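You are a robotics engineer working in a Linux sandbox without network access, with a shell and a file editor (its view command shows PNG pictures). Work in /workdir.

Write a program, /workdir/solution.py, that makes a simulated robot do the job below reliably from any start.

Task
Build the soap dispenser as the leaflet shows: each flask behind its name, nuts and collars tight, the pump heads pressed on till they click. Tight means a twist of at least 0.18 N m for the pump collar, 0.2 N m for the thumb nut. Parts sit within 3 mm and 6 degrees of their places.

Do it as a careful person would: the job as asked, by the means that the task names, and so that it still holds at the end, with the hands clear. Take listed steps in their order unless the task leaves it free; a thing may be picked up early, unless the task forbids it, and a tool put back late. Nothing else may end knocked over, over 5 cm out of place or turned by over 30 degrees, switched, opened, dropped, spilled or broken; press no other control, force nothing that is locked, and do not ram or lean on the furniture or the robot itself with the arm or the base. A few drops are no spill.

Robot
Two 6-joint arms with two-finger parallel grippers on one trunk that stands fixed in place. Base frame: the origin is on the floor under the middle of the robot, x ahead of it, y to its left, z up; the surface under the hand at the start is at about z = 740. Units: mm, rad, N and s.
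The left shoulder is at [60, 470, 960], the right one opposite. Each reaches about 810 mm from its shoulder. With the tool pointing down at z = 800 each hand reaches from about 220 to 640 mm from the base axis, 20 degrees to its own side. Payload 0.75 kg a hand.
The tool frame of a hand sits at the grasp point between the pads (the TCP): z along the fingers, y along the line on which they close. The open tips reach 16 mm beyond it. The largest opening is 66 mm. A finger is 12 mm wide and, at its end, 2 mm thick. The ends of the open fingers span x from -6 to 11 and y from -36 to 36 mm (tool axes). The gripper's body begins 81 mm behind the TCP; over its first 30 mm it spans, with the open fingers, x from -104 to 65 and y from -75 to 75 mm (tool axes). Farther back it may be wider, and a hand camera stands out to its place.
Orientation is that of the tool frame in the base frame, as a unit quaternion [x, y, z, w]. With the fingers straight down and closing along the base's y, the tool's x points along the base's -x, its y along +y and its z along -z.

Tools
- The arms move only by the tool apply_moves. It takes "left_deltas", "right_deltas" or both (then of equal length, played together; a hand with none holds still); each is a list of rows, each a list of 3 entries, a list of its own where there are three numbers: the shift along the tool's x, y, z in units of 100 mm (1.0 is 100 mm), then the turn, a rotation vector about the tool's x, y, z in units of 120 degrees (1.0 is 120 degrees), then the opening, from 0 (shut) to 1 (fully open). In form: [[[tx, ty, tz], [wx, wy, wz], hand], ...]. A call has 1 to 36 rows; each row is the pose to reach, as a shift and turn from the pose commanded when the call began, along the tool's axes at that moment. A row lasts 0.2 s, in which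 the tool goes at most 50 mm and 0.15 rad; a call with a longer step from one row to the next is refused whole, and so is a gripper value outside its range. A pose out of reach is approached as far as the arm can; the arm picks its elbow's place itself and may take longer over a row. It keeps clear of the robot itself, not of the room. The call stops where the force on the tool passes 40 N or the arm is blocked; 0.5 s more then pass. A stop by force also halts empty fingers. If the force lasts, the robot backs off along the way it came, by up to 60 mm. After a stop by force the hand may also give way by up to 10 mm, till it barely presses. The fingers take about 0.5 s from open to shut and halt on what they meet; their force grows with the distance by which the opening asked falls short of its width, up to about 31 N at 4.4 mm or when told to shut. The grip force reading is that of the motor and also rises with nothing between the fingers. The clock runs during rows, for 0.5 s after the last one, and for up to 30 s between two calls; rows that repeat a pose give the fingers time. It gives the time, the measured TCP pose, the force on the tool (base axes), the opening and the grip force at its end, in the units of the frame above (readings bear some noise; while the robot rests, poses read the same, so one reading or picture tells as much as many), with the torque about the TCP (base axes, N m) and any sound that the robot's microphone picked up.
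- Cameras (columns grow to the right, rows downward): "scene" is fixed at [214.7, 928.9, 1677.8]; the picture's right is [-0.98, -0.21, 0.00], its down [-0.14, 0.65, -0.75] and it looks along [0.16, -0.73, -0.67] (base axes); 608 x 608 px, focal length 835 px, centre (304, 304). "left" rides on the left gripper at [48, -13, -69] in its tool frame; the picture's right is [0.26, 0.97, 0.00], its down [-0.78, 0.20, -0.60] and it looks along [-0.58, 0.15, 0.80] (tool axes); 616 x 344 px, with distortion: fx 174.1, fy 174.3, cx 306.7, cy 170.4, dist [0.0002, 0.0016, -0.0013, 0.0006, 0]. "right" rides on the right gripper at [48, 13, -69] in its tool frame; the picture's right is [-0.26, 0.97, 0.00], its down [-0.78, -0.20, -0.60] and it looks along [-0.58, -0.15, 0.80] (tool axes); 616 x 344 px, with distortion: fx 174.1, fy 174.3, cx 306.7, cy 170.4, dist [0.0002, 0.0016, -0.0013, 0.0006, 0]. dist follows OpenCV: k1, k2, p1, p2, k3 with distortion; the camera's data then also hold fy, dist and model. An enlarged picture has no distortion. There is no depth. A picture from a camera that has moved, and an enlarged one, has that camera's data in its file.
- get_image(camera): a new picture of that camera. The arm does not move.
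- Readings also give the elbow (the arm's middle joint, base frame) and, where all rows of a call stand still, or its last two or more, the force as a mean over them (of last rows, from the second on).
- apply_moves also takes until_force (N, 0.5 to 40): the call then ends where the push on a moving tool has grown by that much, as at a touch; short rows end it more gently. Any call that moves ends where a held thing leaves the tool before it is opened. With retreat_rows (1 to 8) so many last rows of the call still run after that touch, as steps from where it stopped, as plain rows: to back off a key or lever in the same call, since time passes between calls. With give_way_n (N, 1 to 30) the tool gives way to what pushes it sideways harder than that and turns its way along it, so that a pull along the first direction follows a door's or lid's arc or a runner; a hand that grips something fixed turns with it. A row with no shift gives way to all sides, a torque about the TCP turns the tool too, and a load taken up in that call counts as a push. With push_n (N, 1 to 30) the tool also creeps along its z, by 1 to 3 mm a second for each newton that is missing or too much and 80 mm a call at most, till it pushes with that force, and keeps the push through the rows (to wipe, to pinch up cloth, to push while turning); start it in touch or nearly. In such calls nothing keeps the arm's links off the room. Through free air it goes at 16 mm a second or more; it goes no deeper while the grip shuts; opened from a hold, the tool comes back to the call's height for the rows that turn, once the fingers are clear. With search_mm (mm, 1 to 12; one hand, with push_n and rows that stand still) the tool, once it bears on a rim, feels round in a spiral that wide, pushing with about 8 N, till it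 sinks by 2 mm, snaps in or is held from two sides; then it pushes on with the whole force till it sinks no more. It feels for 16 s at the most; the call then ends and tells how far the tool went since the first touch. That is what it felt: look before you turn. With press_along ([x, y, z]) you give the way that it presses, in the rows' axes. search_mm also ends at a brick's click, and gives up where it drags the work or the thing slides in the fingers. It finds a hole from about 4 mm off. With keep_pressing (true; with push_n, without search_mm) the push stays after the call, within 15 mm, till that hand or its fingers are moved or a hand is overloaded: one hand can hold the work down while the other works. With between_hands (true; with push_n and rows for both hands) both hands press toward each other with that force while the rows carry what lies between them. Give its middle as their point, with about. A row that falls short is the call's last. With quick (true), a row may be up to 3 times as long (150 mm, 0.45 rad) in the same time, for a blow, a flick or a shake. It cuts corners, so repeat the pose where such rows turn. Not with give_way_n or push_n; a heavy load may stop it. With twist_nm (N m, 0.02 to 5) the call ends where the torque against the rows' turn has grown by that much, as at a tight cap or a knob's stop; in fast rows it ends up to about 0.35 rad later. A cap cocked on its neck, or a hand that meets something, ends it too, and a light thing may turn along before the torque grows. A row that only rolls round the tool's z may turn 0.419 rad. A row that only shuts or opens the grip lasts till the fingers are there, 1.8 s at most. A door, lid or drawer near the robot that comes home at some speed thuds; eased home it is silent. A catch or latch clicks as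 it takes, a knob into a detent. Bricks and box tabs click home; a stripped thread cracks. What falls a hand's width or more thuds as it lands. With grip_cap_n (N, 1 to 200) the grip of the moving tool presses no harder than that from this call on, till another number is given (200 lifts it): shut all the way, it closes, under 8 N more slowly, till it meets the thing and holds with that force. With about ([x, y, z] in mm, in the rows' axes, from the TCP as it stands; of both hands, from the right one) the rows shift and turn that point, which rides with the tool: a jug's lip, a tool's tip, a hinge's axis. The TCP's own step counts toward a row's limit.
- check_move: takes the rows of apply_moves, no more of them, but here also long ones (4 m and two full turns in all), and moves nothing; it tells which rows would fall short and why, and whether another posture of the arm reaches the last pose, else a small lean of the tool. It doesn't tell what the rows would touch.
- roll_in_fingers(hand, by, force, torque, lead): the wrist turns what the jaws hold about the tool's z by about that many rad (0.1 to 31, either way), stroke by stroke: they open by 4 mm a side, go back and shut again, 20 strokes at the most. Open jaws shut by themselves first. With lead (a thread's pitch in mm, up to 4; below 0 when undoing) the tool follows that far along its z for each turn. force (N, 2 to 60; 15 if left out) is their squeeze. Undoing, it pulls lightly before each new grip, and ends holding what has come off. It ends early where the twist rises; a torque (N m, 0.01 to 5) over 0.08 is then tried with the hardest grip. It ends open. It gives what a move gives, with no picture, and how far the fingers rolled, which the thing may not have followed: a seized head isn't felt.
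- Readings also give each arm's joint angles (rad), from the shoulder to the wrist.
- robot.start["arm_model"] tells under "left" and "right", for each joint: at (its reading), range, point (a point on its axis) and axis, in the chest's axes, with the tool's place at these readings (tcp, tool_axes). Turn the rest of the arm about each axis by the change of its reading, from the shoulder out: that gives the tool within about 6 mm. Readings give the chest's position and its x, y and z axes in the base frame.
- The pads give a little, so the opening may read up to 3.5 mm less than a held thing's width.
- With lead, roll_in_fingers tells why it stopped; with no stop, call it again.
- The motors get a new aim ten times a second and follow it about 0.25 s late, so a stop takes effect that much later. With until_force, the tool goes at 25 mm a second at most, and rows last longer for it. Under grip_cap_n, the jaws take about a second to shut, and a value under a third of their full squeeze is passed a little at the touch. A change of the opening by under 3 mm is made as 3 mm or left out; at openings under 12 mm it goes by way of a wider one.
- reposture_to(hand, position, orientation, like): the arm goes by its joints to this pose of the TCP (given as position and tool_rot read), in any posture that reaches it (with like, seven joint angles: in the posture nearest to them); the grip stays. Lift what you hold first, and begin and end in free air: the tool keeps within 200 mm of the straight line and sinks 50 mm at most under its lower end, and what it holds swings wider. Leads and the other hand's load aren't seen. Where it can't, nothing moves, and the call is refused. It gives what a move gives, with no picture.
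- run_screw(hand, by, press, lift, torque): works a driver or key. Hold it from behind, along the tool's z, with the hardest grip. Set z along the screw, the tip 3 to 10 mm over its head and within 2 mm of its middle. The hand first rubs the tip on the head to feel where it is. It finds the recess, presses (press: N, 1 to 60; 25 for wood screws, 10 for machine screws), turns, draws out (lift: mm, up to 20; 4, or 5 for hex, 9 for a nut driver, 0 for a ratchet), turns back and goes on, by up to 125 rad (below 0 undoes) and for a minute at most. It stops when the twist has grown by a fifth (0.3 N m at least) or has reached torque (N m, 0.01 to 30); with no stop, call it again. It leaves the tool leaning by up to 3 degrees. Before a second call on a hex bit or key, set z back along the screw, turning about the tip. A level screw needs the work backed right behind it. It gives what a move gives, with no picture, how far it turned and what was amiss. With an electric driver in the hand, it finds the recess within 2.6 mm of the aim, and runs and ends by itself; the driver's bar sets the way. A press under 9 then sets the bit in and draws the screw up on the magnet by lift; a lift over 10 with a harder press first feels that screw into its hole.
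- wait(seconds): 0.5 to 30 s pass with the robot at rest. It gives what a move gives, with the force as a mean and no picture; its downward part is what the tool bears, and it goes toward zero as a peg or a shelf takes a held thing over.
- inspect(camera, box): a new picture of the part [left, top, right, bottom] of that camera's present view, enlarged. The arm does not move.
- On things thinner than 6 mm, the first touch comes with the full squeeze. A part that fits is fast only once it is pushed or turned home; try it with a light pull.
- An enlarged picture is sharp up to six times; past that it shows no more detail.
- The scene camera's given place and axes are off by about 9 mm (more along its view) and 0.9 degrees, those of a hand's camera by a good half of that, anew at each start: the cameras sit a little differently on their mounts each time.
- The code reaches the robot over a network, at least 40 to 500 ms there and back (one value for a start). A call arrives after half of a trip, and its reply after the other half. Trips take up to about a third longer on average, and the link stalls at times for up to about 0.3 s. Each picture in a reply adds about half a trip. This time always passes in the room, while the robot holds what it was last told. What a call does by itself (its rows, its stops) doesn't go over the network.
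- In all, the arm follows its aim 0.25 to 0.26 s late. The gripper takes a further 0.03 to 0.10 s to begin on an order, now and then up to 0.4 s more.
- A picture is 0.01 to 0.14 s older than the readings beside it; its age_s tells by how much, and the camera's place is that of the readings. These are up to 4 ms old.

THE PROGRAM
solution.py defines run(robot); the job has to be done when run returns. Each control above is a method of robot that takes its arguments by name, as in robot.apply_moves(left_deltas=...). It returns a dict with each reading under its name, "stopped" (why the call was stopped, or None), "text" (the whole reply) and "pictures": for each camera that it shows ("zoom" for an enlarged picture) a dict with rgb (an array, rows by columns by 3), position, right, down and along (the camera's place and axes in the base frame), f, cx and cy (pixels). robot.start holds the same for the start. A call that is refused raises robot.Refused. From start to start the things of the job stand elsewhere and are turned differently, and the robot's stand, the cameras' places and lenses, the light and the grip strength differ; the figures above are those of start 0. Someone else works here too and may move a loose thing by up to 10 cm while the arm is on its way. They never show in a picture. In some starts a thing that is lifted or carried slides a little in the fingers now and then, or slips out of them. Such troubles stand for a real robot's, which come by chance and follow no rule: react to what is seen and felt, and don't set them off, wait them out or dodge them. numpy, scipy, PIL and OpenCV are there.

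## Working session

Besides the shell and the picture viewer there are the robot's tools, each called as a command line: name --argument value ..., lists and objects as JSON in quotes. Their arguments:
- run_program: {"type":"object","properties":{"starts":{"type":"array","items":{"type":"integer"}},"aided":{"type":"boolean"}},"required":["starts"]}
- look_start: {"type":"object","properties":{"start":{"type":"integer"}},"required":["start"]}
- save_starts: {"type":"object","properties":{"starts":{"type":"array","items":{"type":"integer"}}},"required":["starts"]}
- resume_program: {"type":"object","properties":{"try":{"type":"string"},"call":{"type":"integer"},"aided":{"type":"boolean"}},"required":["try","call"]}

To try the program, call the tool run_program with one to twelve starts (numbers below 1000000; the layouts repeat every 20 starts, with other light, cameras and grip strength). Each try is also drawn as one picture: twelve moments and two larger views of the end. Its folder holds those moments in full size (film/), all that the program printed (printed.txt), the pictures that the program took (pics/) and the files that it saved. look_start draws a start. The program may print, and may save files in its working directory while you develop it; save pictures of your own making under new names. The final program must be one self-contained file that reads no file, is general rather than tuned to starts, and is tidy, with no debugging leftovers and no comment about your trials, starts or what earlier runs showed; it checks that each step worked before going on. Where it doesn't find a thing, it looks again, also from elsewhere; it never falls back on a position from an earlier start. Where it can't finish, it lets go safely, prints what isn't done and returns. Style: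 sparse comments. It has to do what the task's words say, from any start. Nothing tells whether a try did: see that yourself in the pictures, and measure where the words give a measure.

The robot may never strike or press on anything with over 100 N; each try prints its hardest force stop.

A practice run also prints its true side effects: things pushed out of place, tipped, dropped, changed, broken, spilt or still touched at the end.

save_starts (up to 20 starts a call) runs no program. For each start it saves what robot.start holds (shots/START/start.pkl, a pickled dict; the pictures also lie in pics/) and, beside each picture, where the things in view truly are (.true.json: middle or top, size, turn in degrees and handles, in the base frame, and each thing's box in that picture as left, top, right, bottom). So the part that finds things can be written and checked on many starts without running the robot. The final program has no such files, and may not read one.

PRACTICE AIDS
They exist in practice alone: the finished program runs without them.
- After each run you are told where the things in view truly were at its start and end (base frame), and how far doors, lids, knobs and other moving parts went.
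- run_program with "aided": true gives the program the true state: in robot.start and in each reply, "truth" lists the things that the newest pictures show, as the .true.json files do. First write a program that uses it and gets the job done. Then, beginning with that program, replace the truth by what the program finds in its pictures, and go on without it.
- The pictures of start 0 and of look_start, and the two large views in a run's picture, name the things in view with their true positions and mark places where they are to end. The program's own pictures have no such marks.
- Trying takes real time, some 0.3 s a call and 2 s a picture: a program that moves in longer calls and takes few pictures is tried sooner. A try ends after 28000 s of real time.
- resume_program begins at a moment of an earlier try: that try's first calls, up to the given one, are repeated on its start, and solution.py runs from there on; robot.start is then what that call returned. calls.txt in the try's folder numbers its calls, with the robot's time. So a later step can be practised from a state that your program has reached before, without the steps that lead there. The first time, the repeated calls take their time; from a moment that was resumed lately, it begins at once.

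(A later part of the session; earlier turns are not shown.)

run_program --starts '[0,6,4,12,16,13]'

```text
start 0: the program ran to its end; ended at 435 s after 246 calls; force stops 0; side effects: none; picture: runs/017_start0/film.png
truly, at the start (base frame, mm): shampoo flask middle [415.0, 246.0, 809.0], turned -93.0 degrees; pump insert middle [525.0, -141.0, 821.0], turned -88.0 degrees; body wash flask middle [503.0, 299.0, 809.0], turned -87.0 degrees; pump insert middle [527.0, -195.0, 821.0], turned -88.0 degrees; lotion flask middle [400.0, 317.0, 809.0], turned -16.0 degrees; pump insert middle [529.0, -250.0, 821.0], turned -88.0 degrees; locking yoke middle [278.0, 40.0, 766.0], turned -88.0 degrees; drip tray middle [309.0, 281.0, 761.0], turned -88.0 degrees; pump collar middle [440.0, -134.0, 760.0], turned -88.0 degrees; pump head middle [359.0, -137.0, 763.0], turned -88.0 degrees; pump collar middle [442.0, -197.0, 760.0], turned -88.0 degrees; pump head middle [361.0, -200.0, 763.0], turned -88.0 degrees; pump collar middle [445.0, -260.0, 760.0], turned -88.0 degrees; pump head middle [364.0, -263.0, 763.0], turned -88.0 degrees; thumb nut middle [286.0, -160.0, 758.0], turned -88.0 degrees; thumb nut middle [288.0, -230.0, 758.0], turned -88.0 degrees
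truly, at the end (base frame, mm): shampoo flask middle [416.0, 246.0, 809.0], turned -93.0 degrees; pump insert middle [526.0, -140.0, 821.0], turned -88.0 degrees; body wash flask middle [504.0, 300.0, 809.0], turned -87.0 degrees; pump insert middle [528.0, -195.0, 821.0], turned -88.0 degrees; lotion flask middle [401.0, 318.0, 809.0], turned -16.0 degrees; pump insert middle [530.0, -250.0, 821.0], turned -88.0 degrees; locking yoke middle [486.0, 48.0, 857.0], turned 93.0 degrees; drip tray middle [309.0, 282.0, 761.0], turned -88.0 degrees; pump collar middle [441.0, -133.0, 760.0], turned -88.0 degrees; pump head middle [360.0, -136.0, 763.0], turned -88.0 degrees; pump collar middle [443.0, -196.0, 760.0], turned -88.0 degrees; pump head middle [362.0, -199.0, 763.0], turned -88.0 degrees; pump collar middle [446.0, -259.0, 760.0], turned -88.0 degrees; pump head middle [365.0, -262.0, 763.0], turned -88.0 degrees; thumb nut middle [287.0, -159.0, 758.0], turned -88.0 degrees; thumb nut middle [489.0, -61.0, 866.0], turned 48.0 degrees

start 6: the program ran to its end; ended at 430 s after 244 calls; force stops 0; side effects: none; picture: runs/017_start6/film.png
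truly, at the start (base frame, mm): shampoo flask middle [463.0, 190.0, 809.0], turned -66.0 degrees; pump insert middle [513.0, -197.0, 821.0], turned -96.0 degrees; body wash flask middle [557.0, 241.0, 809.0], turned -95.0 degrees; pump insert middle [507.0, -251.0, 821.0], turned -96.0 degrees; lotion flask middle [472.0, 291.0, 809.0], turned -89.0 degrees; pump insert middle [501.0, -306.0, 821.0], turned -96.0 degrees; locking yoke middle [296.0, 19.0, 766.0], turned -96.0 degrees; drip tray middle [380.0, 228.0, 761.0], turned -94.0 degrees; pump collar middle [430.0, -177.0, 760.0], turned -96.0 degrees; pump head middle [367.0, -172.0, 763.0], turned -75.0 degrees; pump collar middle [423.0, -240.0, 760.0], turned -96.0 degrees; pump head middle [342.0, -231.0, 763.0], turned -96.0 degrees; pump collar middle [415.0, -303.0, 760.0], turned -96.0 degrees; pump head middle [335.0, -294.0, 763.0], turned -96.0 degrees; thumb nut middle [267.0, -194.0, 758.0], turned -93.0 degrees; thumb nut middle [265.0, -249.0, 758.0], turned -96.0 degrees
truly, at the end (base frame, mm): shampoo flask middle [464.0, 191.0, 809.0], turned -65.0 degrees; pump insert middle [514.0, -196.0, 821.0], turned -96.0 degrees; body wash flask middle [558.0, 242.0, 809.0], turned -95.0 degrees; pump insert middle [508.0, -251.0, 821.0], turned -96.0 degrees; lotion flask middle [473.0, 292.0, 809.0], turned -89.0 degrees; pump insert middle [502.0, -305.0, 821.0], turned -96.0 degrees; locking yoke middle [500.0, -4.0, 857.0], turned -97.0 degrees; drip tray middle [380.0, 228.0, 761.0], turned -94.0 degrees; pump collar middle [431.0, -177.0, 760.0], turned -96.0 degrees; pump head middle [368.0, -172.0, 763.0], turned -75.0 degrees; pump collar middle [424.0, -239.0, 760.0], turned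 -96.0 degrees; pump head middle [343.0, -230.0, 763.0], turned -96.0 degrees; pump collar middle [417.0, -302.0, 760.0], turned -96.0 degrees; pump head middle [336.0, -293.0, 763.0], turned -96.0 degrees; thumb nut middle [268.0, -194.0, 758.0], turned -93.0 degrees; thumb nut middle [488.0, -113.0, 866.0], turned 45.0 degrees

start 4: the program ran to its end; ended at 416 s after 378 calls; force stops 0; side effects: none; picture: runs/017_start4/film.png
truly, at the start (base frame, mm): shampoo flask middle [457.0, 222.0, 809.0], turned -92.0 degrees; pump insert middle [571.0, -163.0, 821.0], turned -87.0 degrees; body wash flask middle [544.0, 276.0, 809.0], turned -86.0 degrees; pump insert middle [574.0, -218.0, 821.0], turned -87.0 degrees; lotion flask middle [465.0, 301.0, 809.0], turned 12.0 degrees; pump insert middle [577.0, -273.0, 821.0], turned -87.0 degrees; locking yoke middle [322.0, 15.0, 766.0], turned -87.0 degrees; drip tray middle [374.0, 204.0, 761.0], turned 92.0 degrees; pump collar middle [486.0, -157.0, 760.0], turned -87.0 degrees; pump head middle [405.0, -161.0, 763.0], turned -87.0 degrees; pump collar middle [471.0, -217.0, 760.0], turned -26.0 degrees; pump head middle [408.0, -224.0, 763.0], turned -87.0 degrees; pump collar middle [492.0, -283.0, 760.0], turned -87.0 degrees; pump head middle [411.0, -287.0, 763.0], turned -87.0 degrees; thumb nut middle [332.0, -185.0, 758.0], turned -87.0 degrees; thumb nut middle [335.0, -255.0, 758.0], turned -87.0 degrees
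truly, at the end (base frame, mm): shampoo flask middle [457.0, 222.0, 809.0], turned -92.0 degrees; pump insert middle [531.0, -34.0, 843.0], turned -119.0 degrees; body wash flask middle [544.0, 276.0, 809.0], turned -86.0 degrees; pump insert middle [574.0, -218.0, 821.0], turned -87.0 degrees; lotion flask middle [530.0, -34.0, 821.0], turned 93.0 degrees; pump insert middle [577.0, -273.0, 821.0], turned -87.0 degrees; locking yoke middle [322.0, 15.0, 766.0], turned -87.0 degrees; drip tray middle [374.0, 204.0, 761.0], turned 92.0 degrees; pump collar middle [530.0, -34.0, 875.0], turned -30.0 degrees; pump head middle [405.0, -161.0, 763.0], turned -87.0 degrees; pump collar middle [471.0, -217.0, 760.0], turned -26.0 degrees; pump head middle [408.0, -224.0, 763.0], turned -87.0 degrees; pump collar middle [492.0, -283.0, 760.0], turned -87.0 degrees; pump head middle [520.0, -35.0, 909.0], turned -88.0 degrees; thumb nut middle [332.0, -185.0, 758.0], turned -87.0 degrees; thumb nut middle [335.0, -255.0, 758.0], turned -87.0 degrees

start 12: the program ran to its end; ended at 378 s after 329 calls; force stops 0; side effects: none; picture: runs/017_start12/film.png
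truly, at the start (base frame, mm): shampoo flask middle [450.0, 159.0, 809.0], turned -99.0 degrees; pump insert middle [517.0, -236.0, 821.0], turned -94.0 degrees; body wash flask middle [544.0, 203.0, 809.0], turned -93.0 degrees; pump insert middle [513.0, -291.0, 821.0], turned -94.0 degrees; lotion flask middle [474.0, 262.0, 809.0], turned 102.0 degrees; pump insert middle [509.0, -346.0, 821.0], turned -94.0 degrees; locking yoke middle [291.0, -30.0, 766.0], turned -94.0 degrees; drip tray middle [348.0, 207.0, 761.0], turned -94.0 degrees; pump collar middle [433.0, -220.0, 760.0], turned -94.0 degrees; pump head middle [352.0, -215.0, 763.0], turned -94.0 degrees; pump collar middle [428.0, -283.0, 760.0], turned -94.0 degrees; pump head middle [348.0, -277.0, 763.0], turned -94.0 degrees; pump collar middle [424.0, -346.0, 760.0], turned -94.0 degrees; pump head middle [343.0, -340.0, 763.0], turned -94.0 degrees; thumb nut middle [277.0, -229.0, 758.0], turned -94.0 degrees; thumb nut middle [272.0, -299.0, 758.0], turned -94.0 degrees
truly, at the end (base frame, mm): shampoo flask middle [450.0, 160.0, 809.0], turned -99.0 degrees; pump insert middle [492.0, -104.0, 843.0], turned -52.0 degrees; body wash flask middle [544.0, 203.0, 809.0], turned -93.0 degrees; pump insert middle [513.0, -291.0, 821.0], turned -94.0 degrees; lotion flask middle [492.0, -104.0, 821.0], turned 176.0 degrees; pump insert middle [509.0, -346.0, 821.0], turned -94.0 degrees; locking yoke middle [291.0, -30.0, 766.0], turned -94.0 degrees; drip tray middle [348.0, 207.0, 761.0], turned -94.0 degrees; pump collar middle [433.0, -220.0, 760.0], turned -94.0 degrees; pump head middle [482.0, -102.0, 909.0], turned -98.0 degrees; pump collar middle [429.0, -283.0, 760.0], turned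 -94.0 degrees; pump head middle [348.0, -277.0, 763.0], turned -94.0 degrees; pump collar middle [492.0, -104.0, 875.0], turned -3.0 degrees; pump head middle [343.0, -340.0, 763.0], turned -94.0 degrees; thumb nut middle [277.0, -229.0, 758.0], turned -94.0 degrees; thumb nut middle [272.0, -299.0, 758.0], turned -94.0 degrees

start 16: the program ran to its end; ended at 401 s after 349 calls; force stops 0; side effects: none; picture: runs/017_start16/film.png
truly, at the start (base frame, mm): shampoo flask middle [444.0, 199.0, 809.0], turned 55.0 degrees; pump insert middle [528.0, -177.0, 821.0], turned -89.0 degrees; body wash flask middle [514.0, 263.0, 809.0], turned -88.0 degrees; pump insert middle [529.0, -232.0, 821.0], turned -89.0 degrees; lotion flask middle [423.0, 301.0, 809.0], turned -82.0 degrees; pump insert middle [530.0, -287.0, 821.0], turned -89.0 degrees; locking yoke middle [284.0, 8.0, 766.0], turned -89.0 degrees; drip tray middle [319.0, 249.0, 761.0], turned -89.0 degrees; pump collar middle [442.0, -169.0, 760.0], turned -89.0 degrees; pump head middle [362.0, -170.0, 763.0], turned -89.0 degrees; pump collar middle [441.0, -248.0, 760.0], turned -177.0 degrees; pump head middle [363.0, -233.0, 763.0], turned -89.0 degrees; pump collar middle [445.0, -295.0, 760.0], turned -89.0 degrees; pump head middle [364.0, -296.0, 763.0], turned -89.0 degrees; thumb nut middle [288.0, -192.0, 758.0], turned -89.0 degrees; thumb nut middle [289.0, -262.0, 758.0], turned -89.0 degrees
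truly, at the end (base frame, mm): shampoo flask middle [444.0, 199.0, 809.0], turned 55.0 degrees; pump insert middle [490.0, -48.0, 843.0], turned -63.0 degrees; body wash flask middle [514.0, 263.0, 809.0], turned -88.0 degrees; lotion flask middle [490.0, -48.0, 821.0], turned 91.0 degrees; pump insert middle [530.0, -287.0, 821.0], turned -89.0 degrees; locking yoke middle [284.0, 8.0, 766.0], turned -89.0 degrees; drip tray middle [319.0, 249.0, 761.0], turned -89.0 degrees; pump collar middle [442.0, -169.0, 760.0], turned -89.0 degrees; pump head middle [362.0, -170.0, 763.0], turned -89.0 degrees; pump collar middle [441.0, -248.0, 760.0], turned -177.0 degrees; pump head middle [363.0, -233.0, 763.0], turned -89.0 degrees; pump collar middle [490.0, -48.0, 875.0], turned 61.0 degrees; pump head middle [479.0, -50.0, 909.0], turned -82.0 degrees; thumb nut middle [288.0, -192.0, 758.0], turned -89.0 degrees; thumb nut middle [289.0, -262.0, 758.0], turned -89.0 degrees; dispenser stand middle [464.0, 12.0, 812.0], turned -89.0 degrees

start 13: the program ran to its end; ended at 359 s after 347 calls; force stops 0; side effects: none; picture: runs/017_start13/film.png
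truly, at the start (base frame, mm): shampoo flask middle [487.0, 230.0, 809.0], turned -149.0 degrees; pump insert middle [554.0, -188.0, 821.0], turned -96.0 degrees; body wash flask middle [599.0, 250.0, 809.0], turned -95.0 degrees; pump insert middle [548.0, -243.0, 821.0], turned -96.0 degrees; lotion flask middle [514.0, 300.0, 809.0], turned -89.0 degrees; pump insert middle [542.0, -297.0, 821.0], turned -96.0 degrees; locking yoke middle [337.0, 28.0, 766.0], turned -96.0 degrees; drip tray middle [372.0, 276.0, 761.0], turned 82.0 degrees; pump collar middle [471.0, -168.0, 760.0], turned -96.0 degrees; pump head middle [391.0, -159.0, 763.0], turned -96.0 degrees; pump collar middle [464.0, -231.0, 760.0], turned -96.0 degrees; pump head middle [403.0, -230.0, 763.0], turned -114.0 degrees; pump collar middle [442.0, -294.0, 760.0], turned -106.0 degrees; pump head middle [376.0, -285.0, 763.0], turned -96.0 degrees; thumb nut middle [315.0, -171.0, 758.0], turned -96.0 degrees; thumb nut middle [322.0, -250.0, 758.0], turned 89.0 degrees
truly, at the end (base frame, mm): shampoo flask middle [487.0, 230.0, 809.0], turned -149.0 degrees; pump insert middle [535.0, -54.0, 843.0], turned -46.0 degrees; body wash flask middle [599.0, 250.0, 809.0], turned -95.0 degrees; pump insert middle [548.0, -243.0, 821.0], turned -96.0 degrees; lotion flask middle [535.0, -54.0, 821.0], turned -7.0 degrees; pump insert middle [542.0, -297.0, 821.0], turned -96.0 degrees; locking yoke middle [337.0, 28.0, 766.0], turned -96.0 degrees; drip tray middle [372.0, 276.0, 761.0], turned 82.0 degrees; pump collar middle [471.0, -168.0, 760.0], turned -96.0 degrees; pump head middle [391.0, -159.0, 763.0], turned -96.0 degrees; pump collar middle [535.0, -54.0, 875.0], turned -11.0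 degrees; pump head middle [403.0, -230.0, 763.0], turned -114.0 degrees; pump collar middle [442.0, -294.0, 760.0], turned -106.0 degrees; pump head middle [524.0, -51.0, 909.0], turned -108.0 degrees; thumb nut middle [315.0, -171.0, 758.0], turned -96.0 degrees; thumb nut middle [322.0, -250.0, 758.0], turned 89.0 degrees
```

```bash
cd /workdir; sed -n '/^\[[0-9]* [0-9]*s\] take nut/,$p' runs/017_start0/out.txt | grep -v "match nut\|sight" | cut -c1-230 | awk 'NR<16 || NR>48'
```

```text
[81 99s] take nut right cost 0.1 tilt 30 at [-205.5 -269.8  752. ]
[91 123s]   lower [ 3.9  1.7 15. ] -> [-0.3 -0.1 -0.7] 4
[92 124s]   width 24.6 direct True
[98 133s]   pose err [ 0.5 -0.5 24.7 -0.4  0.4  0.3]
[102 139s]   lower [-0.1  0.7 24.7] -> [0.3 0.5 8.8] 4
[107 144s]   feel [-0.7 1. 16.8|-0.9 0.7 13.1|-0.4 0.6 10.8|0.3 0.5 8.8|0.1 0.5 6.1|-0.3 -0.2 4.1|0.4 0.1 1.8|-0.1 0. -0. | 0.2 0.2 -0.1]
[109 144s]   height -0.07999270578841333 seated err [-0.2 -0.3  0.1  0.1 -0.1  0.7] F[0.7 0.9 8.2] T[-0.16, 0.1, 0.02]
[114 149s]   rests [-0.1 -0.4  0.2  0.1 -0.   0. ] []
[114 149s] strokes right 110.0 119.99999999999999
[114 149s] take nut right cost 2.6 tilt 30 at [   0.  -110.1  865.2]
[121 159s]   lower [ 2.6 -0.3 10.8] -> [-1.1 -0.8  0.9] 1
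[123 165s] stroke 0 True total 119 tips [-1.6 -0.1 12.5] F[-9.5 -9.8  3.9] T[-0.03, 0.03, 0.16] 24.0
[126 171s]    z 2.16 tips [ 2.6 -0.8 10.6] []
[128 178s] stroke 1 True total 239 tips [-1.3 -0.  11.7] F[-11.8 -11.5   4.2] T[-0.1, -0.05, 0.13] 24.0
[131 184s]    z 1.90 tips [ 1.  -1.1  7.8] 
[213 399s]    STOP stopped in row 9 (right hand): the torque grew by the amount asked; the commanded pose is now the measured one
[213 399s] stroke 18 False total 2217 tips [1.  1.6 5.1] F[-0.3 -0.9  0.1] T[0.03, -0.08, -0.24] 24.0
[216 403s]    z -2.24 tips [0.4 1.8 8.3] 
[217 405s] CHECKPOINT tight 217
[218 406s]   test cmd 1.5 got 1.01 F[11.2  5.2  0.7] T[-0.08, 0.04, 0.49] [ 0.1 -1.6  1.6  0.2 -1.4  0.8] 24.6
[219 407s]   test cmd 3.0 got 2.46 F[11.2  6.  -0.2] T[0.02, 0.06, 0.43] [ 0.1 -1.6  1.5  0.1 -1.3  0.9] 24.6
[220 408s]   test cmd 4.5 got 4.06 F[10.5  5.8 -0.1] T[-0.03, 0.11, 0.39] [ 0.1 -1.5  1.5  0.1 -1.2  0.8] 24.9
[221 409s]   test cmd 6.0 got 5.46 F[10.6  5.6  0.6] T[-0.09, 0.14, 0.41] [ 0.1 -1.5  1.5  0.2 -1.2  0.8] 24.9
[222 410s]   test cmd 7.5 got 6.90 F[9.6 4.1 0.2] T[0.04, 0.12, 0.36] [ 0.1 -1.5  1.6  0.1 -1.3  0.8] 24.9
[223 411s]   test cmd 9.0 got 8.59 F[9.2 5.6 1.1] T[-0.06, 0.09, 0.36] [ 0.  -1.4  1.3  0.  -1.1  0.8] 24.9
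[224 412s]   test cmd 10.5 got 9.99 F[11.7  5.5 -1.1] T[-0.1, 0.08, 0.32] [-0.  -1.3  1.2  0.  -0.9  0.9] 24.9
[225 413s]   test cmd 12.0 got 11.83 F[11.3  6.2 -0.6] T[-0.08, 0.16, 0.25] [ 0.  -1.3  1.1 -0.  -0.8  0.6] 24.9
[226 414s]   test cmd 13.5 got 13.39 F[10.  6. -1.] T[0.0, 0.05, 0.27] [ 0.1 -1.4  1.3 -0.2 -1.1  0.6] 24.9
[227 416s]   test cmd 15.0 got 14.84 F[10.4  6.  -1.2] T[-0.06, 0.11, 0.26] [ 0.1 -1.5  1.3 -0.3 -1.1  0.7] 24.9
[228 417s]   test cmd 16.5 got 16.30 F[ 7.5  4.1 -0.3] T[-0.02, 0.02, 0.24] [ 0.1 -1.5  1.4 -0.1 -1.2  0.5] 24.6
[229 418s]   test cmd 18.0 got 17.76 F[10.2  7.  -0.8] T[-0.08, 0.13, 0.22] [ 0.1 -1.4  1.2 -0.2 -1.1  0.8] 24.6
[230 419s]   test cmd 19.5 got 19.35 F[10.7  6.2  0.1] T[0.0, 0.12, 0.16] [ 0.2 -1.4  1.1 -0.4 -1.   0.8] 24.6
[231 420s]   test cmd 21.0 got 21.07 F[10.2  5.7 -0.7] T[-0.01, 0.21, 0.09] [ 0.  -1.3  1.2  0.1 -1.1  0.2] 24.3
[232 421s]   test cmd 22.5 got 22.58 F[ 9.5  6.8 -0.8] T[-0.03, 0.15, 0.08] [ 0.1 -1.4  1.2 -0.1 -1.1  0.3] 24.3
[233 422s]   test cmd 24.0 got 23.71 F[ 9.3  5.7 -0.7] T[0.05, 0.13, 0.18] [ 0.2 -1.5  1.3 -0.3 -1.3  0.9] 24.0
[234 423s]   test cmd 25.5 got 25.21 F[ 9.7  5.7 -0.3] T[-0.08, 0.13, 0.22] [ 0.1 -1.4  1.3  0.1 -1.3  0.6] 24.0
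[235 424s]   test cmd 27.0 got 26.71 F[ 9.9  6.4 -1.1] T[-0.03, 0.13, 0.29] [ 0.1 -1.2  1.  -0.1 -0.8  0.9] 24.0
[236 425s]   test cmd 28.5 got 27.95 F[10.   5.4 -1. ] T[0.02, 0.14, 0.37] [ 0.2 -1.2  0.8 -0.3 -0.7  1.4] 24.0
[237 426s]   test cmd 30.0 got 29.49 F[10.1  5.7 -0.9] T[0.03, 0.11, 0.43] [ 0.1 -1.3  1.  -0.2 -0.8  1.2] 24.0
[238 427s]   test cmd 31.5 got 30.73 F[ 8.2  4.5 -1.8] T[0.01, 0.04, 0.48] [ 0.1 -1.3  1.2  0.1 -1.1  1.2] 24.0
[239 428s]   test cmd 33.0 got 32.25 F[ 9.6  5.6 -1.5] T[0.01, 0.18, 0.53] [ 0.  -1.2  1.   0.1 -0.7  1.3] 24.3
[240 429s]   test cmd 34.5 got 33.80 F[10.1  7.2 -2. ] T[-0.02, 0.05, 0.46] [ 0.1 -1.2  0.8 -0.  -0.6  1.4] 24.3
[241 430s]   test cmd 36.0 got 35.59 F[ 8.6  6.3 -1.7] T[-0.02, 0.13, 0.48] [ 0.  -1.2  0.9  0.3 -0.7  0.8] 24.3
[246 434s]   rests [ 0.9  0.7 -0.6 -0.1  0.1  0. ] []
[246 434s] END real 1678 moves 1554 pics 106
```

```bash
cd /workdir && for s in 0 6; do grep -a "stroke \|   z \|STOP\|TEXT" runs/017_start$s/out.txt | cut -d']' -f2- | tr -s ' ' | awk '{printf "%s%s",$0,(/ z /?"\n":" ")}' | cut -c1-170; done; sed -n '/CHECKPOINT tight/,$p' runs/017_start6/out.txt | cut -c1-200; sed -n '/take nut right cost 2/,/stroke 1/p' runs/017_start0/out.txt | cut -c1-200; grep END runs/017*/out.txt
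```

```text
 stroke 0 True total 119 tips [-1.6 -0.1 12.5] F[-9.5 -9.8 3.9] T[-0.03, 0.03, 0.16] 24.0  z 2.16 tips [ 2.6 -0.8 10.6] []
 stroke 1 True total 239 tips [-1.3 -0. 11.7] F[-11.8 -11.5 4.2] T[-0.1, -0.05, 0.13] 24.0  z 1.90 tips [ 1. -1.1 7.8] 
 stroke 2 True total 359 tips [ 1.8 -0.6 9. ] F[-7.4 -8.9 2.6] T[0.05, 0.05, 0.13] 24.0  z 1.61 tips [ 1.8 -1.5 7.3] 
 stroke 3 True total 479 tips [ 1.7 -0.7 8.4] F[-7.5 -8.7 1.8] T[0.13, -0.01, 0.13] 24.0  z 1.58 tips [ 1.6 -0.2 7.2] 
 stroke 4 True total 599 tips [ 0.2 -0.1 8. ] F[-8.6 -9.6 1. ] T[0.17, -0.01, 0.12] 24.9  z 1.22 tips [ 0.9 -0.6 8. ] []
 stroke 5 True total 719 tips [ 1.2 -0.4 8.9] F[-7.4 -9.6 3.1] T[0.11, 0.02, 0.17] 24.0  z 0.62 tips [ 1.3 -0.6 7.8] 
 stroke 6 True total 838 tips [ 1.5 -0.5 8.1] F[-6.8 -9.4 3.5] T[0.02, 0.09, 0.08] 24.0  z 0.26 tips [ 1.1 -0.6 7.9] 
 stroke 7 True total 958 tips [ 0.2 -0. 7.9] F[-10.2 -11.8 3.8] T[-0.03, 0.06, 0.12] 24.9  z 0.07 tips [ 0.6 -1.2 7.9] 
 stroke 8 True total 1078 tips [ 1.1 -0.3 7.4] F[-7.9 -9.5 2.2] T[0.09, -0.02, 0.11] 24.0  z -0.18 tips [ 1.1 -1.6 7.5] []
 stroke 9 True total 1198 tips [0.6 0.1 7. ] F[-7.4 -9.2 1.3] T[-0.1, 0.01, 0.17] 24.0  z -0.54 tips [ 1.3 -1.1 7.3] 
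 stroke 10 True total 1317 tips [ 2.2 -0.2 7.2] F[-6. -9.8 2.8] T[0.12, 0.05, 0.13] 24.0  z -0.99 tips [ 1.6 -1.1 7.7] 
 stroke 11 True total 1437 tips [-0.3 0.4 6.4] F[-8.7 -9.5 3.2] T[0.18, 0.02, 0.15] 24.9  z -1.04 tips [ 0.3 -0.9 7.8] 
 stroke 12 True total 1557 tips [ 1.1 -0.1 6.8] F[-6.7 -9.4 1. ] T[0.0, -0.17, 0.15] 24.0  z -1.37 tips [ 1.3 -0.1 7.8] []
 stroke 13 True total 1677 tips [1.6 0. 6.7] F[-6.8 -9.2 3. ] T[0.15, 0.04, 0.11] 24.0  z -1.48 tips [ 0.1 -0.1 7.9] 
 stroke 14 True total 1797 tips [ 1.8 -0.1 6.1] F[-6.5 -9.3 1.6] T[0.07, 0.01, 0.13] 24.0  z -1.66 tips [0.4 0. 8.1] 
 stroke 15 True total 1916 tips [2. 0.1 6.2] F[-5.6 -7. 1.4] T[0.05, -0.06, 0.14] 24.0  z -2.40 tips [2.1 1. 8.3] 
 stroke 16 True total 2036 tips [0.8 0.3 5.8] F[-8. -9.5 3.4] T[0.16, 0.06, 0.1] 24.9  z -2.12 tips [ 1.2 -0.2 7. ] []
 stroke 17 True total 2156 tips [0.6 0.3 4.7] F[-7.7 -9. 1.9] T[0.05, 0.1, 0.17] 24.0  z -2.97 tips [0.4 0.1 8.7] 
 TEXT stopped in row 9 (right hand): the torque grew by the amount asked; the commanded pose is now the measured one  STOP stopped in row 9 (right hand): the torque grew 
 stroke 0 True total 120 tips [ 0.1 -0.5 13.8] F[-6.3 -8.2 3.8] T[0.16, 0.09, 0.11] 23.9  z 4.31 tips [ 1.4 -0.9 8.3] []
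 stroke 1 True total 239 tips [ 0.9 -0.2 13. ] F[-7.7 -8.5 5.2] T[-0.01, 0.13, 0.06] 23.9  z 4.03 tips [ 1. -1. 6.6] 
 stroke 2 True total 359 tips [-0.3 -0.5 11. ] F[-7.4 -8.3 3.8] T[0.14, 0.02, 0.07] 25.0  z 3.60 tips [ 1.4 -0.5 7.3] 
 stroke 3 True total 479 tips [ 1.2 -0. 11.7] F[-4.2 -6.1 3.4] T[0.09, 0.06, 0.07] 24.1  z 3.37 tips [ 1.2 -1.2 7.1] 
 stroke 4 True total 599 tips [ 0.5 -0.1 10.9] F[-6.4 -8.2 3.8] T[0.16, 0.09, 0.07] 23.9  z 2.87 tips [ 2.1 -1.5 6.9] []
 stroke 5 True total 719 tips [-0.9 -0.2 10.3] F[-7.5 -8.1 5.5] T[0.03, 0.12, 0.09] 25.0  z 2.49 tips [ 0.8 -0.8 6.1] 
 stroke 6 True total 839 tips [ 0.6 -0.1 9.6] F[-5.4 -7.5 4. ] T[0.07, 0.03, 0.09] 24.6  z 1.68 tips [ 1. -1.1 6.9] 
 stroke 7 True total 958 tips [ 0.2 -0.1 9.8] F[-7.8 -8.9 5.7] T[0.1, 0.13, 0.09] 23.9  z 1.48 tips [ 1.2 -1.8 6.8] 
 stroke 8 True total 1078 tips [-0.6 -0.1 9.2] F[-8.6 -8.1 5.3] T[0.11, 0.04, 0.09] 24.8  z 1.44 tips [ 0.9 -1.4 5.8] []
 stroke 9 True total 1198 tips [0. 0.2 8.8] F[-7.5 -8.2 4.9] T[0.15, 0.02, 0.07] 24.8  z 1.02 tips [ 0.5 -2.1 6.1] 
 stroke 10 True total 1318 tips [-0.2 0.1 8.2] F[-6. -7. 4.5] T[0.21, 0.03, 0.09] 23.9  z 0.65 tips [ 0.8 -1.6 7.1] 
 stroke 11 True total 1437 tips [-0.3 -0.1 8.6] F[-6. -7.8 4.8] T[0.14, 0.11, 0.07] 24.8  z 0.47 tips [ 0.5 -1.6 7.5] 
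 stroke 12 True total 1557 tips [0.3 0.2 8.4] F[-7.2 -8. 5.5] T[0.13, 0.05, 0.08] 24.8  z -0.01 tips [ 0.1 -1.4 6. ] []
 stroke 13 True total 1677 tips [0.6 0.2 7.1] F[-4.9 -6.5 3.5] T[0.26, 0.16, 0.07] 23.9  z -0.17 tips [ 0.6 -1.2 6.6] 
 stroke 14 True total 1796 tips [0.3 0.2 7.2] F[-6. -7.5 4.6] T[0.16, 0.03, 0.09] 24.8  z -0.64 tips [ 0.3 -0.9 6.4] 
 stroke 15 True total 1916 tips [0.9 0.2 6.9] F[-6.2 -7.9 4.2] T[0.18, 0.03, 0.11] 24.8  z -0.92 tips [ 0.4 -1.7 6.5] 
 stroke 16 True total 2036 tips [0.2 0.2 6.6] F[-6.2 -7.5 4.6] T[0.17, -0.01, 0.1] 23.9  z -1.02 tips [ 0.2 -1.6 6.7] []
 stroke 17 True total 2155 tips [0.5 0.2 6.1] F[-6.9 -7.2 3.8] T[0.08, 0.09, 0.11] 24.8  z -1.35 tips [ 0.7 -1.9 6.4] 
 TEXT stopped in row 3 (right hand): the torque grew by the amount asked; the commanded pose is now the measured one  STOP stopped in row 3 (right hand): the torque grew 
[231 416s] CHECKPOINT tight 231
[232 417s]   test cmd 1.5 got 0.91 F[9.  4.1 1.6] T[0.01, 0.08, 0.36] [-0.3 -1.6  1.8  0.2 -1.9  1.2] 23.9
[233 418s]   test cmd 3.0 got 2.42 F[9.  4.  1.5] T[-0.07, 0.03, 0.47] [-0.3 -1.2  1.1 -0.  -1.1  1.6] 23.9
[234 420s]   test cmd 4.5 got 3.80 F[9.2 5.4 0.1] T[-0.05, 0.03, 0.52] [-0.3 -1.4  1.4  0.1 -1.5  1.5] 23.9
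[235 421s]   test cmd 6.0 got 5.35 F[11.2  4.6  1.2] T[-0.08, 0.13, 0.51] [ 0.1 -1.3  1.3  0.1 -1.5  1.5] 23.9
[236 422s]   test cmd 7.5 got 6.67 F[10.3  4.3  1.1] T[-0.15, 0.0, 0.6] [ 0.1 -1.4  1.6  0.3 -1.6  1.5] 23.9
[237 423s]   test cmd 9.0 got 7.86 F[10.2  4.2  1.7] T[-0.14, 0.03, 0.61] [ 0.1 -1.5  1.7  0.2 -1.8  1.8] 23.9
[238 424s]   test cmd 10.5 got 9.71 F[9.4 4.9 0.7] T[-0.12, 0.03, 0.68] [ 0.1 -1.2  1.2  0.  -1.3  1.8] 24.1
[239 425s]   test cmd 12.0 got 11.02 F[10.1  4.9  1.2] T[-0.15, 0.01, 0.66] [ 0.1 -1.3  1.2  0.  -1.3  2. ] 24.1
[244 429s]   sight right True 0.68/720 [ 0.3 -0.4 -0.2] [ 0.2  0.3 -0.2]
[244 429s]   match nut 0.95/158 [ 0.4  0.1 -1.1 -0.1  0.   0. ]
[244 429s]   rests [ 0.4  0.1 -1.6 -0.1  0.   0. ] []
[244 429s] END real 1695 moves 1569 pics 108
[114 149s] take nut right cost 2.6 tilt 30 at [   0.  -110.1  865.2]
[117 154s]   sight right True 0.85/740 [ 0.2  0.  -1.5] [-0.2 -0.1  0.1]
[117 154s]   match nut 0.89/184 [-0.1  1.  -0.9 -0.1  0.   0. ]
[120 156s]   sight right True 0.81/760 [-2.  -0.1 -2.9] [0.  0.5 0.1]
[120 156s]   match nut 0.93/190 [ 0.1 -0.   0.3 -0.1  0.   0. ]
[121 159s]   lower [ 2.6 -0.3 10.8] -> [-1.1 -0.8  0.9] 1
[123 165s] stroke 0 True total 119 tips [-1.6 -0.1 12.5] F[-9.5 -9.8  3.9] T[-0.03, 0.03, 0.16] 24.0
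[126 171s]   match nut 0.94/192 [-2.   0.9 -3.4 -0.1  0.1  0. ]
[126 171s]    z 2.16 tips [ 2.6 -0.8 10.6] []
[128 178s] stroke 1 True total 239 tips [-1.3 -0.  11.7] F[-11.8 -11.5   4.2] T[-0.1, -0.05, 0.13] 24.0
runs/017_start0/out.txt:[246 434s] END real 1678 moves 1554 pics 106
runs/017_start12/out.txt:[329 377s] END real 1271 moves 1114 pics 132
runs/017_start13/out.txt:[347 359s] END real 1366 moves 1237 pics 106
runs/017_start16/out.txt:[349 400s] END real 1544 moves 1402 pics 117
runs/017_start4/out.txt:[378 415s] END real 1448 moves 1279 pics 143
runs/017_start6/out.txt:[244 429s] END real 1695 moves 1569 pics 108
```

```bash
cd /workdir && sed -n '/take insert/,$p' runs/017_start4/out.txt | grep -v "match" | cut -d']' -f2- | tr -s ' ' | cut -c1-420
```

```text
 take insert right cost 0.2 tilt 37 at [ 34.9 -190.3 753.7]
 sight right True 0.84/841 [ 0.7 -1. -1.4] [-0.2 -0.1 -0.1]
 sight right True 0.88/1136 [-0.1 0. 0.2] [-0.1 0.1 0. ]
 lower [ 2.1 0.7 32.8] -> [-0.3 -0.1 -1. ] 6
 width 12.5 direct True
 sight right True 0.91/206 [-0.3 -0.3 -1.1] [ 0. 0.3 -0.2]
 sight right True 0.89/317 [-0.5 -0. 0.3] [0. 0.2 0.1]
 pose err [ -2.4 -1.7 112.9 -0.5 -0.4 0.4]
 lower [ -2.9 1.1 112.9] -> [ 0.7 0.7 99.8] 4
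 feel [ -0.2 -0.3 107.4| 1. 1.1 107.1| 1.7 1.3 104.4| 0.7 0.7 99.8| 1.3 -1. 95.4| 0.6 -1.5 83.4| 1.2 -2.1 72.6| 2.2 -1.6 66.7]w[ 1.3 -3.4 61.5| 1.6 -3.6 61.5| 3.6 -2.7 56.9]w[ 2. -3.3 50.5| 2. -3.3 50.5| 4.2 -2.5 45.7]w[ 1.4 -2.8 38.3| 1.4 -2.8 38.3| 3.6 -1.9 33.2]
 sight right True 0.89/707 [0.1 0.2 0.2] [-0. -0.1 0.1]
 height 33.203409029297404 seated err [ 4.2 1.5 33.5 0.4 -0.4 -0.6] F[1.6 0.7 2.5] T[-0.08, 0.06, 0.04]
 sight right True 0.83/654 [-0. -0.4 0.5] [-0. -0. -0.]
 rests [-0.8 -1.6 27.5 0.1 0. 0. ] []
 survey right (-20, -245, 790)
 sight right True 0.82/1202 [-1. 0. -0.1] [0. 0.2 0. ]
 take collar right cost 0.8 tilt 30 at [ -49.7 -180.2 752. ]
 sight right True 0.82/499 [ 0.7 1.2 -1.5] [ 0.2 -0.1 0.1]
 sight right True 0.84/383 [ 0.4 -0. 0.2] [ 0.1 -0.1 -0.1]
 lower [ 1.9 0.8 20. ] -> [ 0.2 -1.3 0.6] 4
 width 31.4 direct True
 sight right True 0.85/554 [-0.9 -0.2 -0.3] [-0.2 0.1 0.2]
 sight right True 0.87/666 [ 0.3 -0. 0.3] [ 0. -0. -0.1]
 pose err [ 2.6 0.3 30.3 -0.8 0.1 0.4]
 lower [ 0.6 2.6 30.3] -> [ 0.2 -0.8 14.4] 3
 feel [-0.4 0.5 21.1| 1. 0.1 18.5| 0.2 -0.8 14.4| 0.3 -0.8 12.6| 0.8 -0.1 10.3| 0.4 -0.4 8.1| 0.7 -0.2 6.3| 0.6 -0.6 2.7| 0.4 -0.3 0.9]
 sight right True 0.83/818 [0. 0.1 0.3] [-0. -0.1 -0. ]
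 height 0.9155438139633816 seated err [-0. -0.4 1.1 -0.5 0.2 0.2] F[1.9 1.5 4.3] T[-0.13, 0.23, 0.09]
 sight right True 0.84/736 [-0.3 -0.4 0.2] [-0.1 0.1 -0. ]
 rests [-0.3 -1.2 0.7 -0. -0.1 0. ] []
 CHECKPOINT collar 185
 strokes right 90.0 100.0
 take collar right cost 4.2 tilt 37 at [ 0. -60. 872.7]
 sight right True 0.90/532 [ 1.9 -1.1 -1.6] [-0.2 -0.3 -0.2]
 sight right True 0.82/425 [ 0.1 -0.2 1.2] [ 0.2 0.1 -0.1]
 lower [ 1.6 1.7 18.3] -> [-0.7 0.4 0.3] 3
 stroke 0 True total 100 tips [ 4.2 -1.8 14.5] F[ -7.6 -11.9 2.2] T[-0.12, -0.05, 0.11] 31.0
 z 4.83 tips [0.5 0.8 6.3] []
 stroke 1 True total 199 tips [ 4.5 -2.2 13.4] F[ -6.7 -11.1 2.7] T[-0.11, -0.07, 0.12] 31.4
 z 5.41 tips [-0.1 0.2 4.3] 
 stroke 2 True total 299 tips [ 3.6 -2.6 10.9] F[ -7.6 -11.7 1.7] T[-0.15, 0.02, 0.07] 31.2
 z 4.79 tips [0.5 0.1 5.8] 
 stroke 3 True total 399 tips [ 3.4 -2. 11.4] F[ -9.6 -13.4 4.3] T[-0.3, -0.03, 0.13] 30.7
 z 4.01 tips [0.5 0.2 5.4] 
 stroke 4 True total 498 tips [ 4.3 -1.9 11.1] F[ -7.8 -10.7 2.1] T[-0.12, -0.08, 0.09] 31.4
 z 4.31 tips [0.1 0. 4.6] []
 stroke 5 True total 598 tips [ 3. -2.2 9.4] F[ -9.3 -12.9 2.9] T[-0.08, 0.04, 0.14] 31.4
 z 3.19 tips [0. 0.6 6.3] 
 stroke 6 True total 698 tips [ 3.9 -2.7 10.6] F[ -8.4 -12.7 3.3] T[-0.25, 0.1, 0.11] 30.7
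 z 2.87 tips [0.2 0.3 5.3] 
 stroke 7 True total 798 tips [ 4.3 -1.9 9.4] F[ -7.6 -11.7 2. ] T[-0.16, 0.01, 0.12] 31.2
 z 1.84 tips [-0.6 -0. 5.7] 
 stroke 8 True total 897 tips [ 4. -2. 9.3] F[ -8.6 -11.9 3. ] T[-0.16, -0.01, 0.14] 31.4
 z 1.85 tips [ 0.7 -0.1 4.5] []
 stroke 9 True total 997 tips [ 3.3 -2.9 7.2] F[ -8.3 -12.3 2.1] T[-0.23, 0.07, 0.14] 31.0
 z 0.81 tips [0.1 0.5 6.4] 
 TEXT stopped in row 13 (right hand): the torque grew by the amount asked; the commanded pose is now the measured one
 STOP stopped in row 13 (right hand): the torque grew by the amount asked; the commanded pose is now the measured one
 stroke 10 False total 1096 tips [ 4.5 -0.9 8.3] F[ 5.7 10.1 4. ] T[-0.08, 0.27, -0.09] 30.7
 z 0.14 tips [-0.8 1.8 10.4] 
 CHECKPOINT tight 250
 test cmd 1.5 got 1.74 F[13.5 8.1 0.7] T[-0.02, 0.24, 0.21] [ 0.3 -1.1 1. -0.6 -1.1 0.4] 31.2
 test cmd 3.0 got 3.05 F[12.5 8. -0.4] T[0.0, 0.22, 0.29] [ 0.3 -0.9 0.7 -0.8 -0.7 1. ] 31.2
 test cmd 4.5 got 4.83 F[14.8 8.4 -0.3] T[-0.09, -0.01, 0.32] [ 0.2 -0.8 0.5 -0.6 -0.3 0.7] 31.2
 test cmd 6.0 got 6.03 F[13.8 8.8 0.1] T[-0.03, 0.04, 0.27] [ 0.3 -1. 0.7 -0.9 -0.6 1.1] 31.2
 test cmd 7.5 got 7.99 F[12.3 8.4 -1. ] T[0.02, 0.11, 0.17] [ 0.2 -0.7 0.4 -0.4 -0.3 0.4] 31.0
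 test cmd 9.0 got 9.27 F[12. 7.4 -0.8] T[-0.02, 0.09, 0.31] [ 0.3 -0.8 0.5 -0.7 -0.5 0.8] 30.7
 test cmd 10.5 got 10.58 F[12.6 7.9 0.1] T[-0.04, 0.09, 0.36] [ 0.4 -1. 0.7 -0.9 -0.6 1.1] 30.7
 test cmd 12.0 got 12.29 F[12.6 8.7 -0.1] T[0.04, 0.1, 0.45] [ 0.3 -0.8 0.4 -0.6 -0.4 0.8] 30.7
 test cmd 13.5 got 13.25 F[11.9 7.6 0. ] T[0.01, 0.15, 0.55] [ 0.4 -1.1 1. -0.7 -0.9 1.3] 30.7
 test cmd 15.0 got 14.86 F[11.8 8. -0.3] T[0.0, 0.11, 0.52] [ 0.3 -0.9 0.8 -0.6 -0.8 1.1] 30.7
 test cmd 16.5 got 16.62 F[12.6 8.7 -0.4] T[0.09, 0.14, 0.52] [ 0.2 -0.7 0.5 -0.1 -0.4 0.7] 30.7
 test cmd 18.0 got 17.82 F[12.5 7.8 -0.9] T[-0.03, 0.04, 0.58] [ 0.3 -0.8 0.5 -0.5 -0.6 1.3] 30.7
 test cmd 19.5 got 19.09 F[11. 7.6 -0.6] T[-0.02, 0.14, 0.64] [ 0.3 -0.9 0.8 -0.4 -0.9 1.4] 30.7
 test cmd 21.0 got 20.59 F[10.9 7.2 -1.9] T[0.02, 0.06, 0.6] [ 0.4 -0.8 0.5 -0.7 -0.6 1.7] 30.7
 test cmd 22.5 got 22.22 F[11.1 6.3 -0.8] T[-0.03, 0.09, 0.63] [ 0.4 -0.8 0.7 -0.6 -0.8 1.5] 31.0
 test cmd 24.0 got 23.61 F[11.8 6.8 0.1] T[-0.02, 0.05, 0.63] [ 0.4 -0.8 0.6 -0.6 -0.7 1.6] 31.0
 test cmd 25.5 got 24.94 F[10.4 6.9 0.1] T[-0.03, 0.05, 0.63] [ 0.4 -1. 1. -0.7 -1.1 1.7] 31.0
 test cmd 27.0 got 26.80 F[10.3 6.8 -0.6] T[0.0, 0.08, 0.57] [ 0.4 -0.7 0.3 -0.9 -0.3 1.8] 31.2
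 test cmd 28.5 got 28.25 F[10.4 6.7 -1.8] T[-0.03, 0.1, 0.54] [ 0.4 -0.8 0.7 -0.8 -0.7 1.6] 31.2
 test cmd 30.0 got 29.58 F[11. 7.4 -0.6] T[-0.01, 0.06, 0.51] [ 0.5 -0.8 0.7 -0.9 -0.8 1.9] 31.2
 test cmd 31.5 got 31.43 F[10.7 7.7 -1.3] T[0.02, 0.16, 0.46] [ 0.4 -0.7 0.4 -0.7 -0.4 1.5] 31.4
 test cmd 33.0 got 33.19 F[10.3 6.7 -0.9] T[-0.06, 0.1, 0.43] [ 0.3 -0.9 0.9 -0.2 -0.9 0.6] 31.4
 test cmd 34.5 got 34.24 F[10.3 6.4 -0.6] T[-0.03, 0.1, 0.4] [ 0.5 -0.7 0.4 -1.3 -0.4 2.1] 31.4
 test cmd 36.0 got 36.07 F[ 9.4 5.5 -0.5] T[-0.08, 0.04, 0.41] [ 0.5 -0.9 0.8 -0.7 -0.9 1.2] 31.4
 sight right True 0.88/601 [-1.2 0.8 0. ] [ 0. 0.1 -0. ]
 rests [ 0.2 0.1 0.8 0. 0. -0. ] []
 survey right (-60, -280, 770)
 sight right True 0.81/749 [-0. -0.1 0.8] [-0. 0. 0.1]
 take head right cost 3.5 tilt 30 at [-119.9 -306.6 752. ]
 sight right True 0.82/241 [ 2.1 0. -0.7] [ 0. -0.5 -0.1]
 sight right True 0.86/228 [-0.2 -0.3 0.1] [0. 0. 0.1]
 lower [ 1.4 4.1 20.9] -> [0.1 0.3 0.5] 4
 width 23.5 direct False
 sight right True 0.93/852 [-1.3 0.3 -0.6] [-0.1 0.1 0.1]
 sight right True 0.88/715 [-0. -0.2 -0.2] [-0.1 -0. -0. ]
 pose err [ 2.1 3.2 23.5 0.9 -0.3 -0. ]
 lower [ 3.8 0.8 23.5] -> [-0.3 0.4 2.6] 4
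 feel [ 2.6 0. 13.2| 1.4 -0.3 8.1| 0.3 -0.3 4.1|-0.3 0.4 2.6|-0.4 0.2 0.8|-0.6 0.1 -0.1|-0.6 0.1 -0.1]
 sight right True 0.92/494 [0. 0.2 0. ] [ 0.1 -0.1 -0. ]
 height -0.07950914065895631 seated err [-0.4 -0.2 0. 1.1 -0.4 -0.3] F[-3.1 -5.8 9.9] T[-0.2, 0.08, -0.04]
 sight right True 0.90/704 [ 0.1 -0.2 0.4] [-0. 0. -0.]
 rests [-0.3 -0.2 -0.1 -0. -0. -0.8] []
 survey right (-150, -30, 760)
 sight right True 0.81/1164 [-1.7 -0.5 -0.3] [-0.1 0.6 -0.2]
 take head right cost 0.8 tilt 30 at [-140.4 -39.9 751.9]
 sight right True 0.76/674 [ 0.6 1. -0.6] [ 0.1 -0.1 0.3]
 sight right True 0.79/630 [ 0. -0.5 -0.3] [-0.1 0. -0. ]
 lower [ 1.9 1.9 23.3] -> [ 0.7 -1.7 -0.3] 4
 width 23.5 direct True
 sight right True 0.88/333 [-1. -0.3 -0.2] [-0.1 0.2 0. ]
 sight right True 0.80/399 [ 0.2 -0.2 0.8] [ 0. -0.1 0. ]
 pose err [ 0.3 1.4 30.8 0.6 -0.8 -0.7]
 lower [ 0.3 1.4 30.8] -> [ 0.1 -0.4 9. ] 4
 feel [-0.3 1.1 20.1| 0.2 -0.3 14.2| 0.5 0. 11.6| 0.1 -0.4 9. |0.3 0.2 7.3|-0.2 -0.6 4.1| 0.2 -0.2 2.3| 0.5 0. -0.4| 0.5 -0.2 -2. | 1.2 0.1 -4.2| 2. 0.6 -3.9]
 sight right True 0.86/643 [0.3 0.3 0. ] [ 0.1 -0.1 -0.1]
 height -3.8872521233929547 seated err [ 1.9 0.7 -3.8 0.9 -0.7 -0. ] F[2.9 3. 6. ] T[-0.16, 0.18, 0.02]
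 CHECKPOINT head 356
 press 3 [ 0.9 0.9 -3.8 1. -0.3 -0.2] F[5.4 6.1 3.1] T[0.02, -0.07, -0.03] 23.5
 press 6 [-0.6 -0.8 -4.1 1.1 0.1 -0.1] F[ 0. -1.3 4.3] T[0.12, -0.11, -0.05] 23.5
 press 9 [-1. -1.2 -4.2 1. 0.3 -0.3] F[5.3 5.5 6.8] T[0.0, 0.05, -0.04] 23.5
 press 12 [-1.6 -1.1 -4.1 1.1 0.5 -0.1] F[7.8 7.3 9.2] T[0.02, -0.14, -0.07] 23.5
 press 15 [-1.6 -2.6 -4. 1. 0.3 -0.3] F[ 8.6 8.3 13.5] T[0.03, 0.02, 0.04] 23.5
 press 18 [-2.5 -3.5 -3.9 0.7 0.7 -0.4] F[-0.8 -2.7 12.7] T[0.31, -0.3, 0.07] 23.5
 press 21 [-2.7 -3.7 -3.9 0.7 0.8 -0.6] F[ 3.4 2.9 16.7] T[0.23, -0.33, 0.1] 23.5
 TEXT heard: snap
 press 24 [-3.3 -3.6 -4.8 0.9 1.2 -0.6] F[ 5. 3.9 20.1] T[0.24, -0.39, -0.03] 23.5
 press 27 [-3.4 -3.8 -4.8 0.9 1.2 -0.6] F[ 8.8 7.9 23.2] T[0.29, -0.26, 0.09] 23.5
 press 30 [-4. -4.7 -4.9 0.7 1.4 -0.6] F[ 2.6 2.6 25.4] T[0.38, -0.35, 0.13] 23.5
 press 20 [-3.6 -4.6 -4.9 0.7 1.2 -0.5] F[ 5.5 5.8 17.5] T[-0.03, 0.2, -0.03] 23.5
 press 10 [-2.3 -4.3 -4.9 0.6 0.9 -0.4] F[1.6 2. 8.6] T[-0.04, 0.24, -0.07] 23.5
 press 0 [ 0.9 -2. -3.5 1.2 -0.1 -0.3] F[-2.1 -1.7 -1.7] T[-0.11, 0.25, -0.03] 23.5
 sight right True 0.84/631 [-0.1 -0.7 0.2] [-0.1 0.1 0.1]
 rests [ 0.8 -0.2 -5.1 -0. 0. -1.2] []
 END real 1448 moves 1279 pics 143
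```

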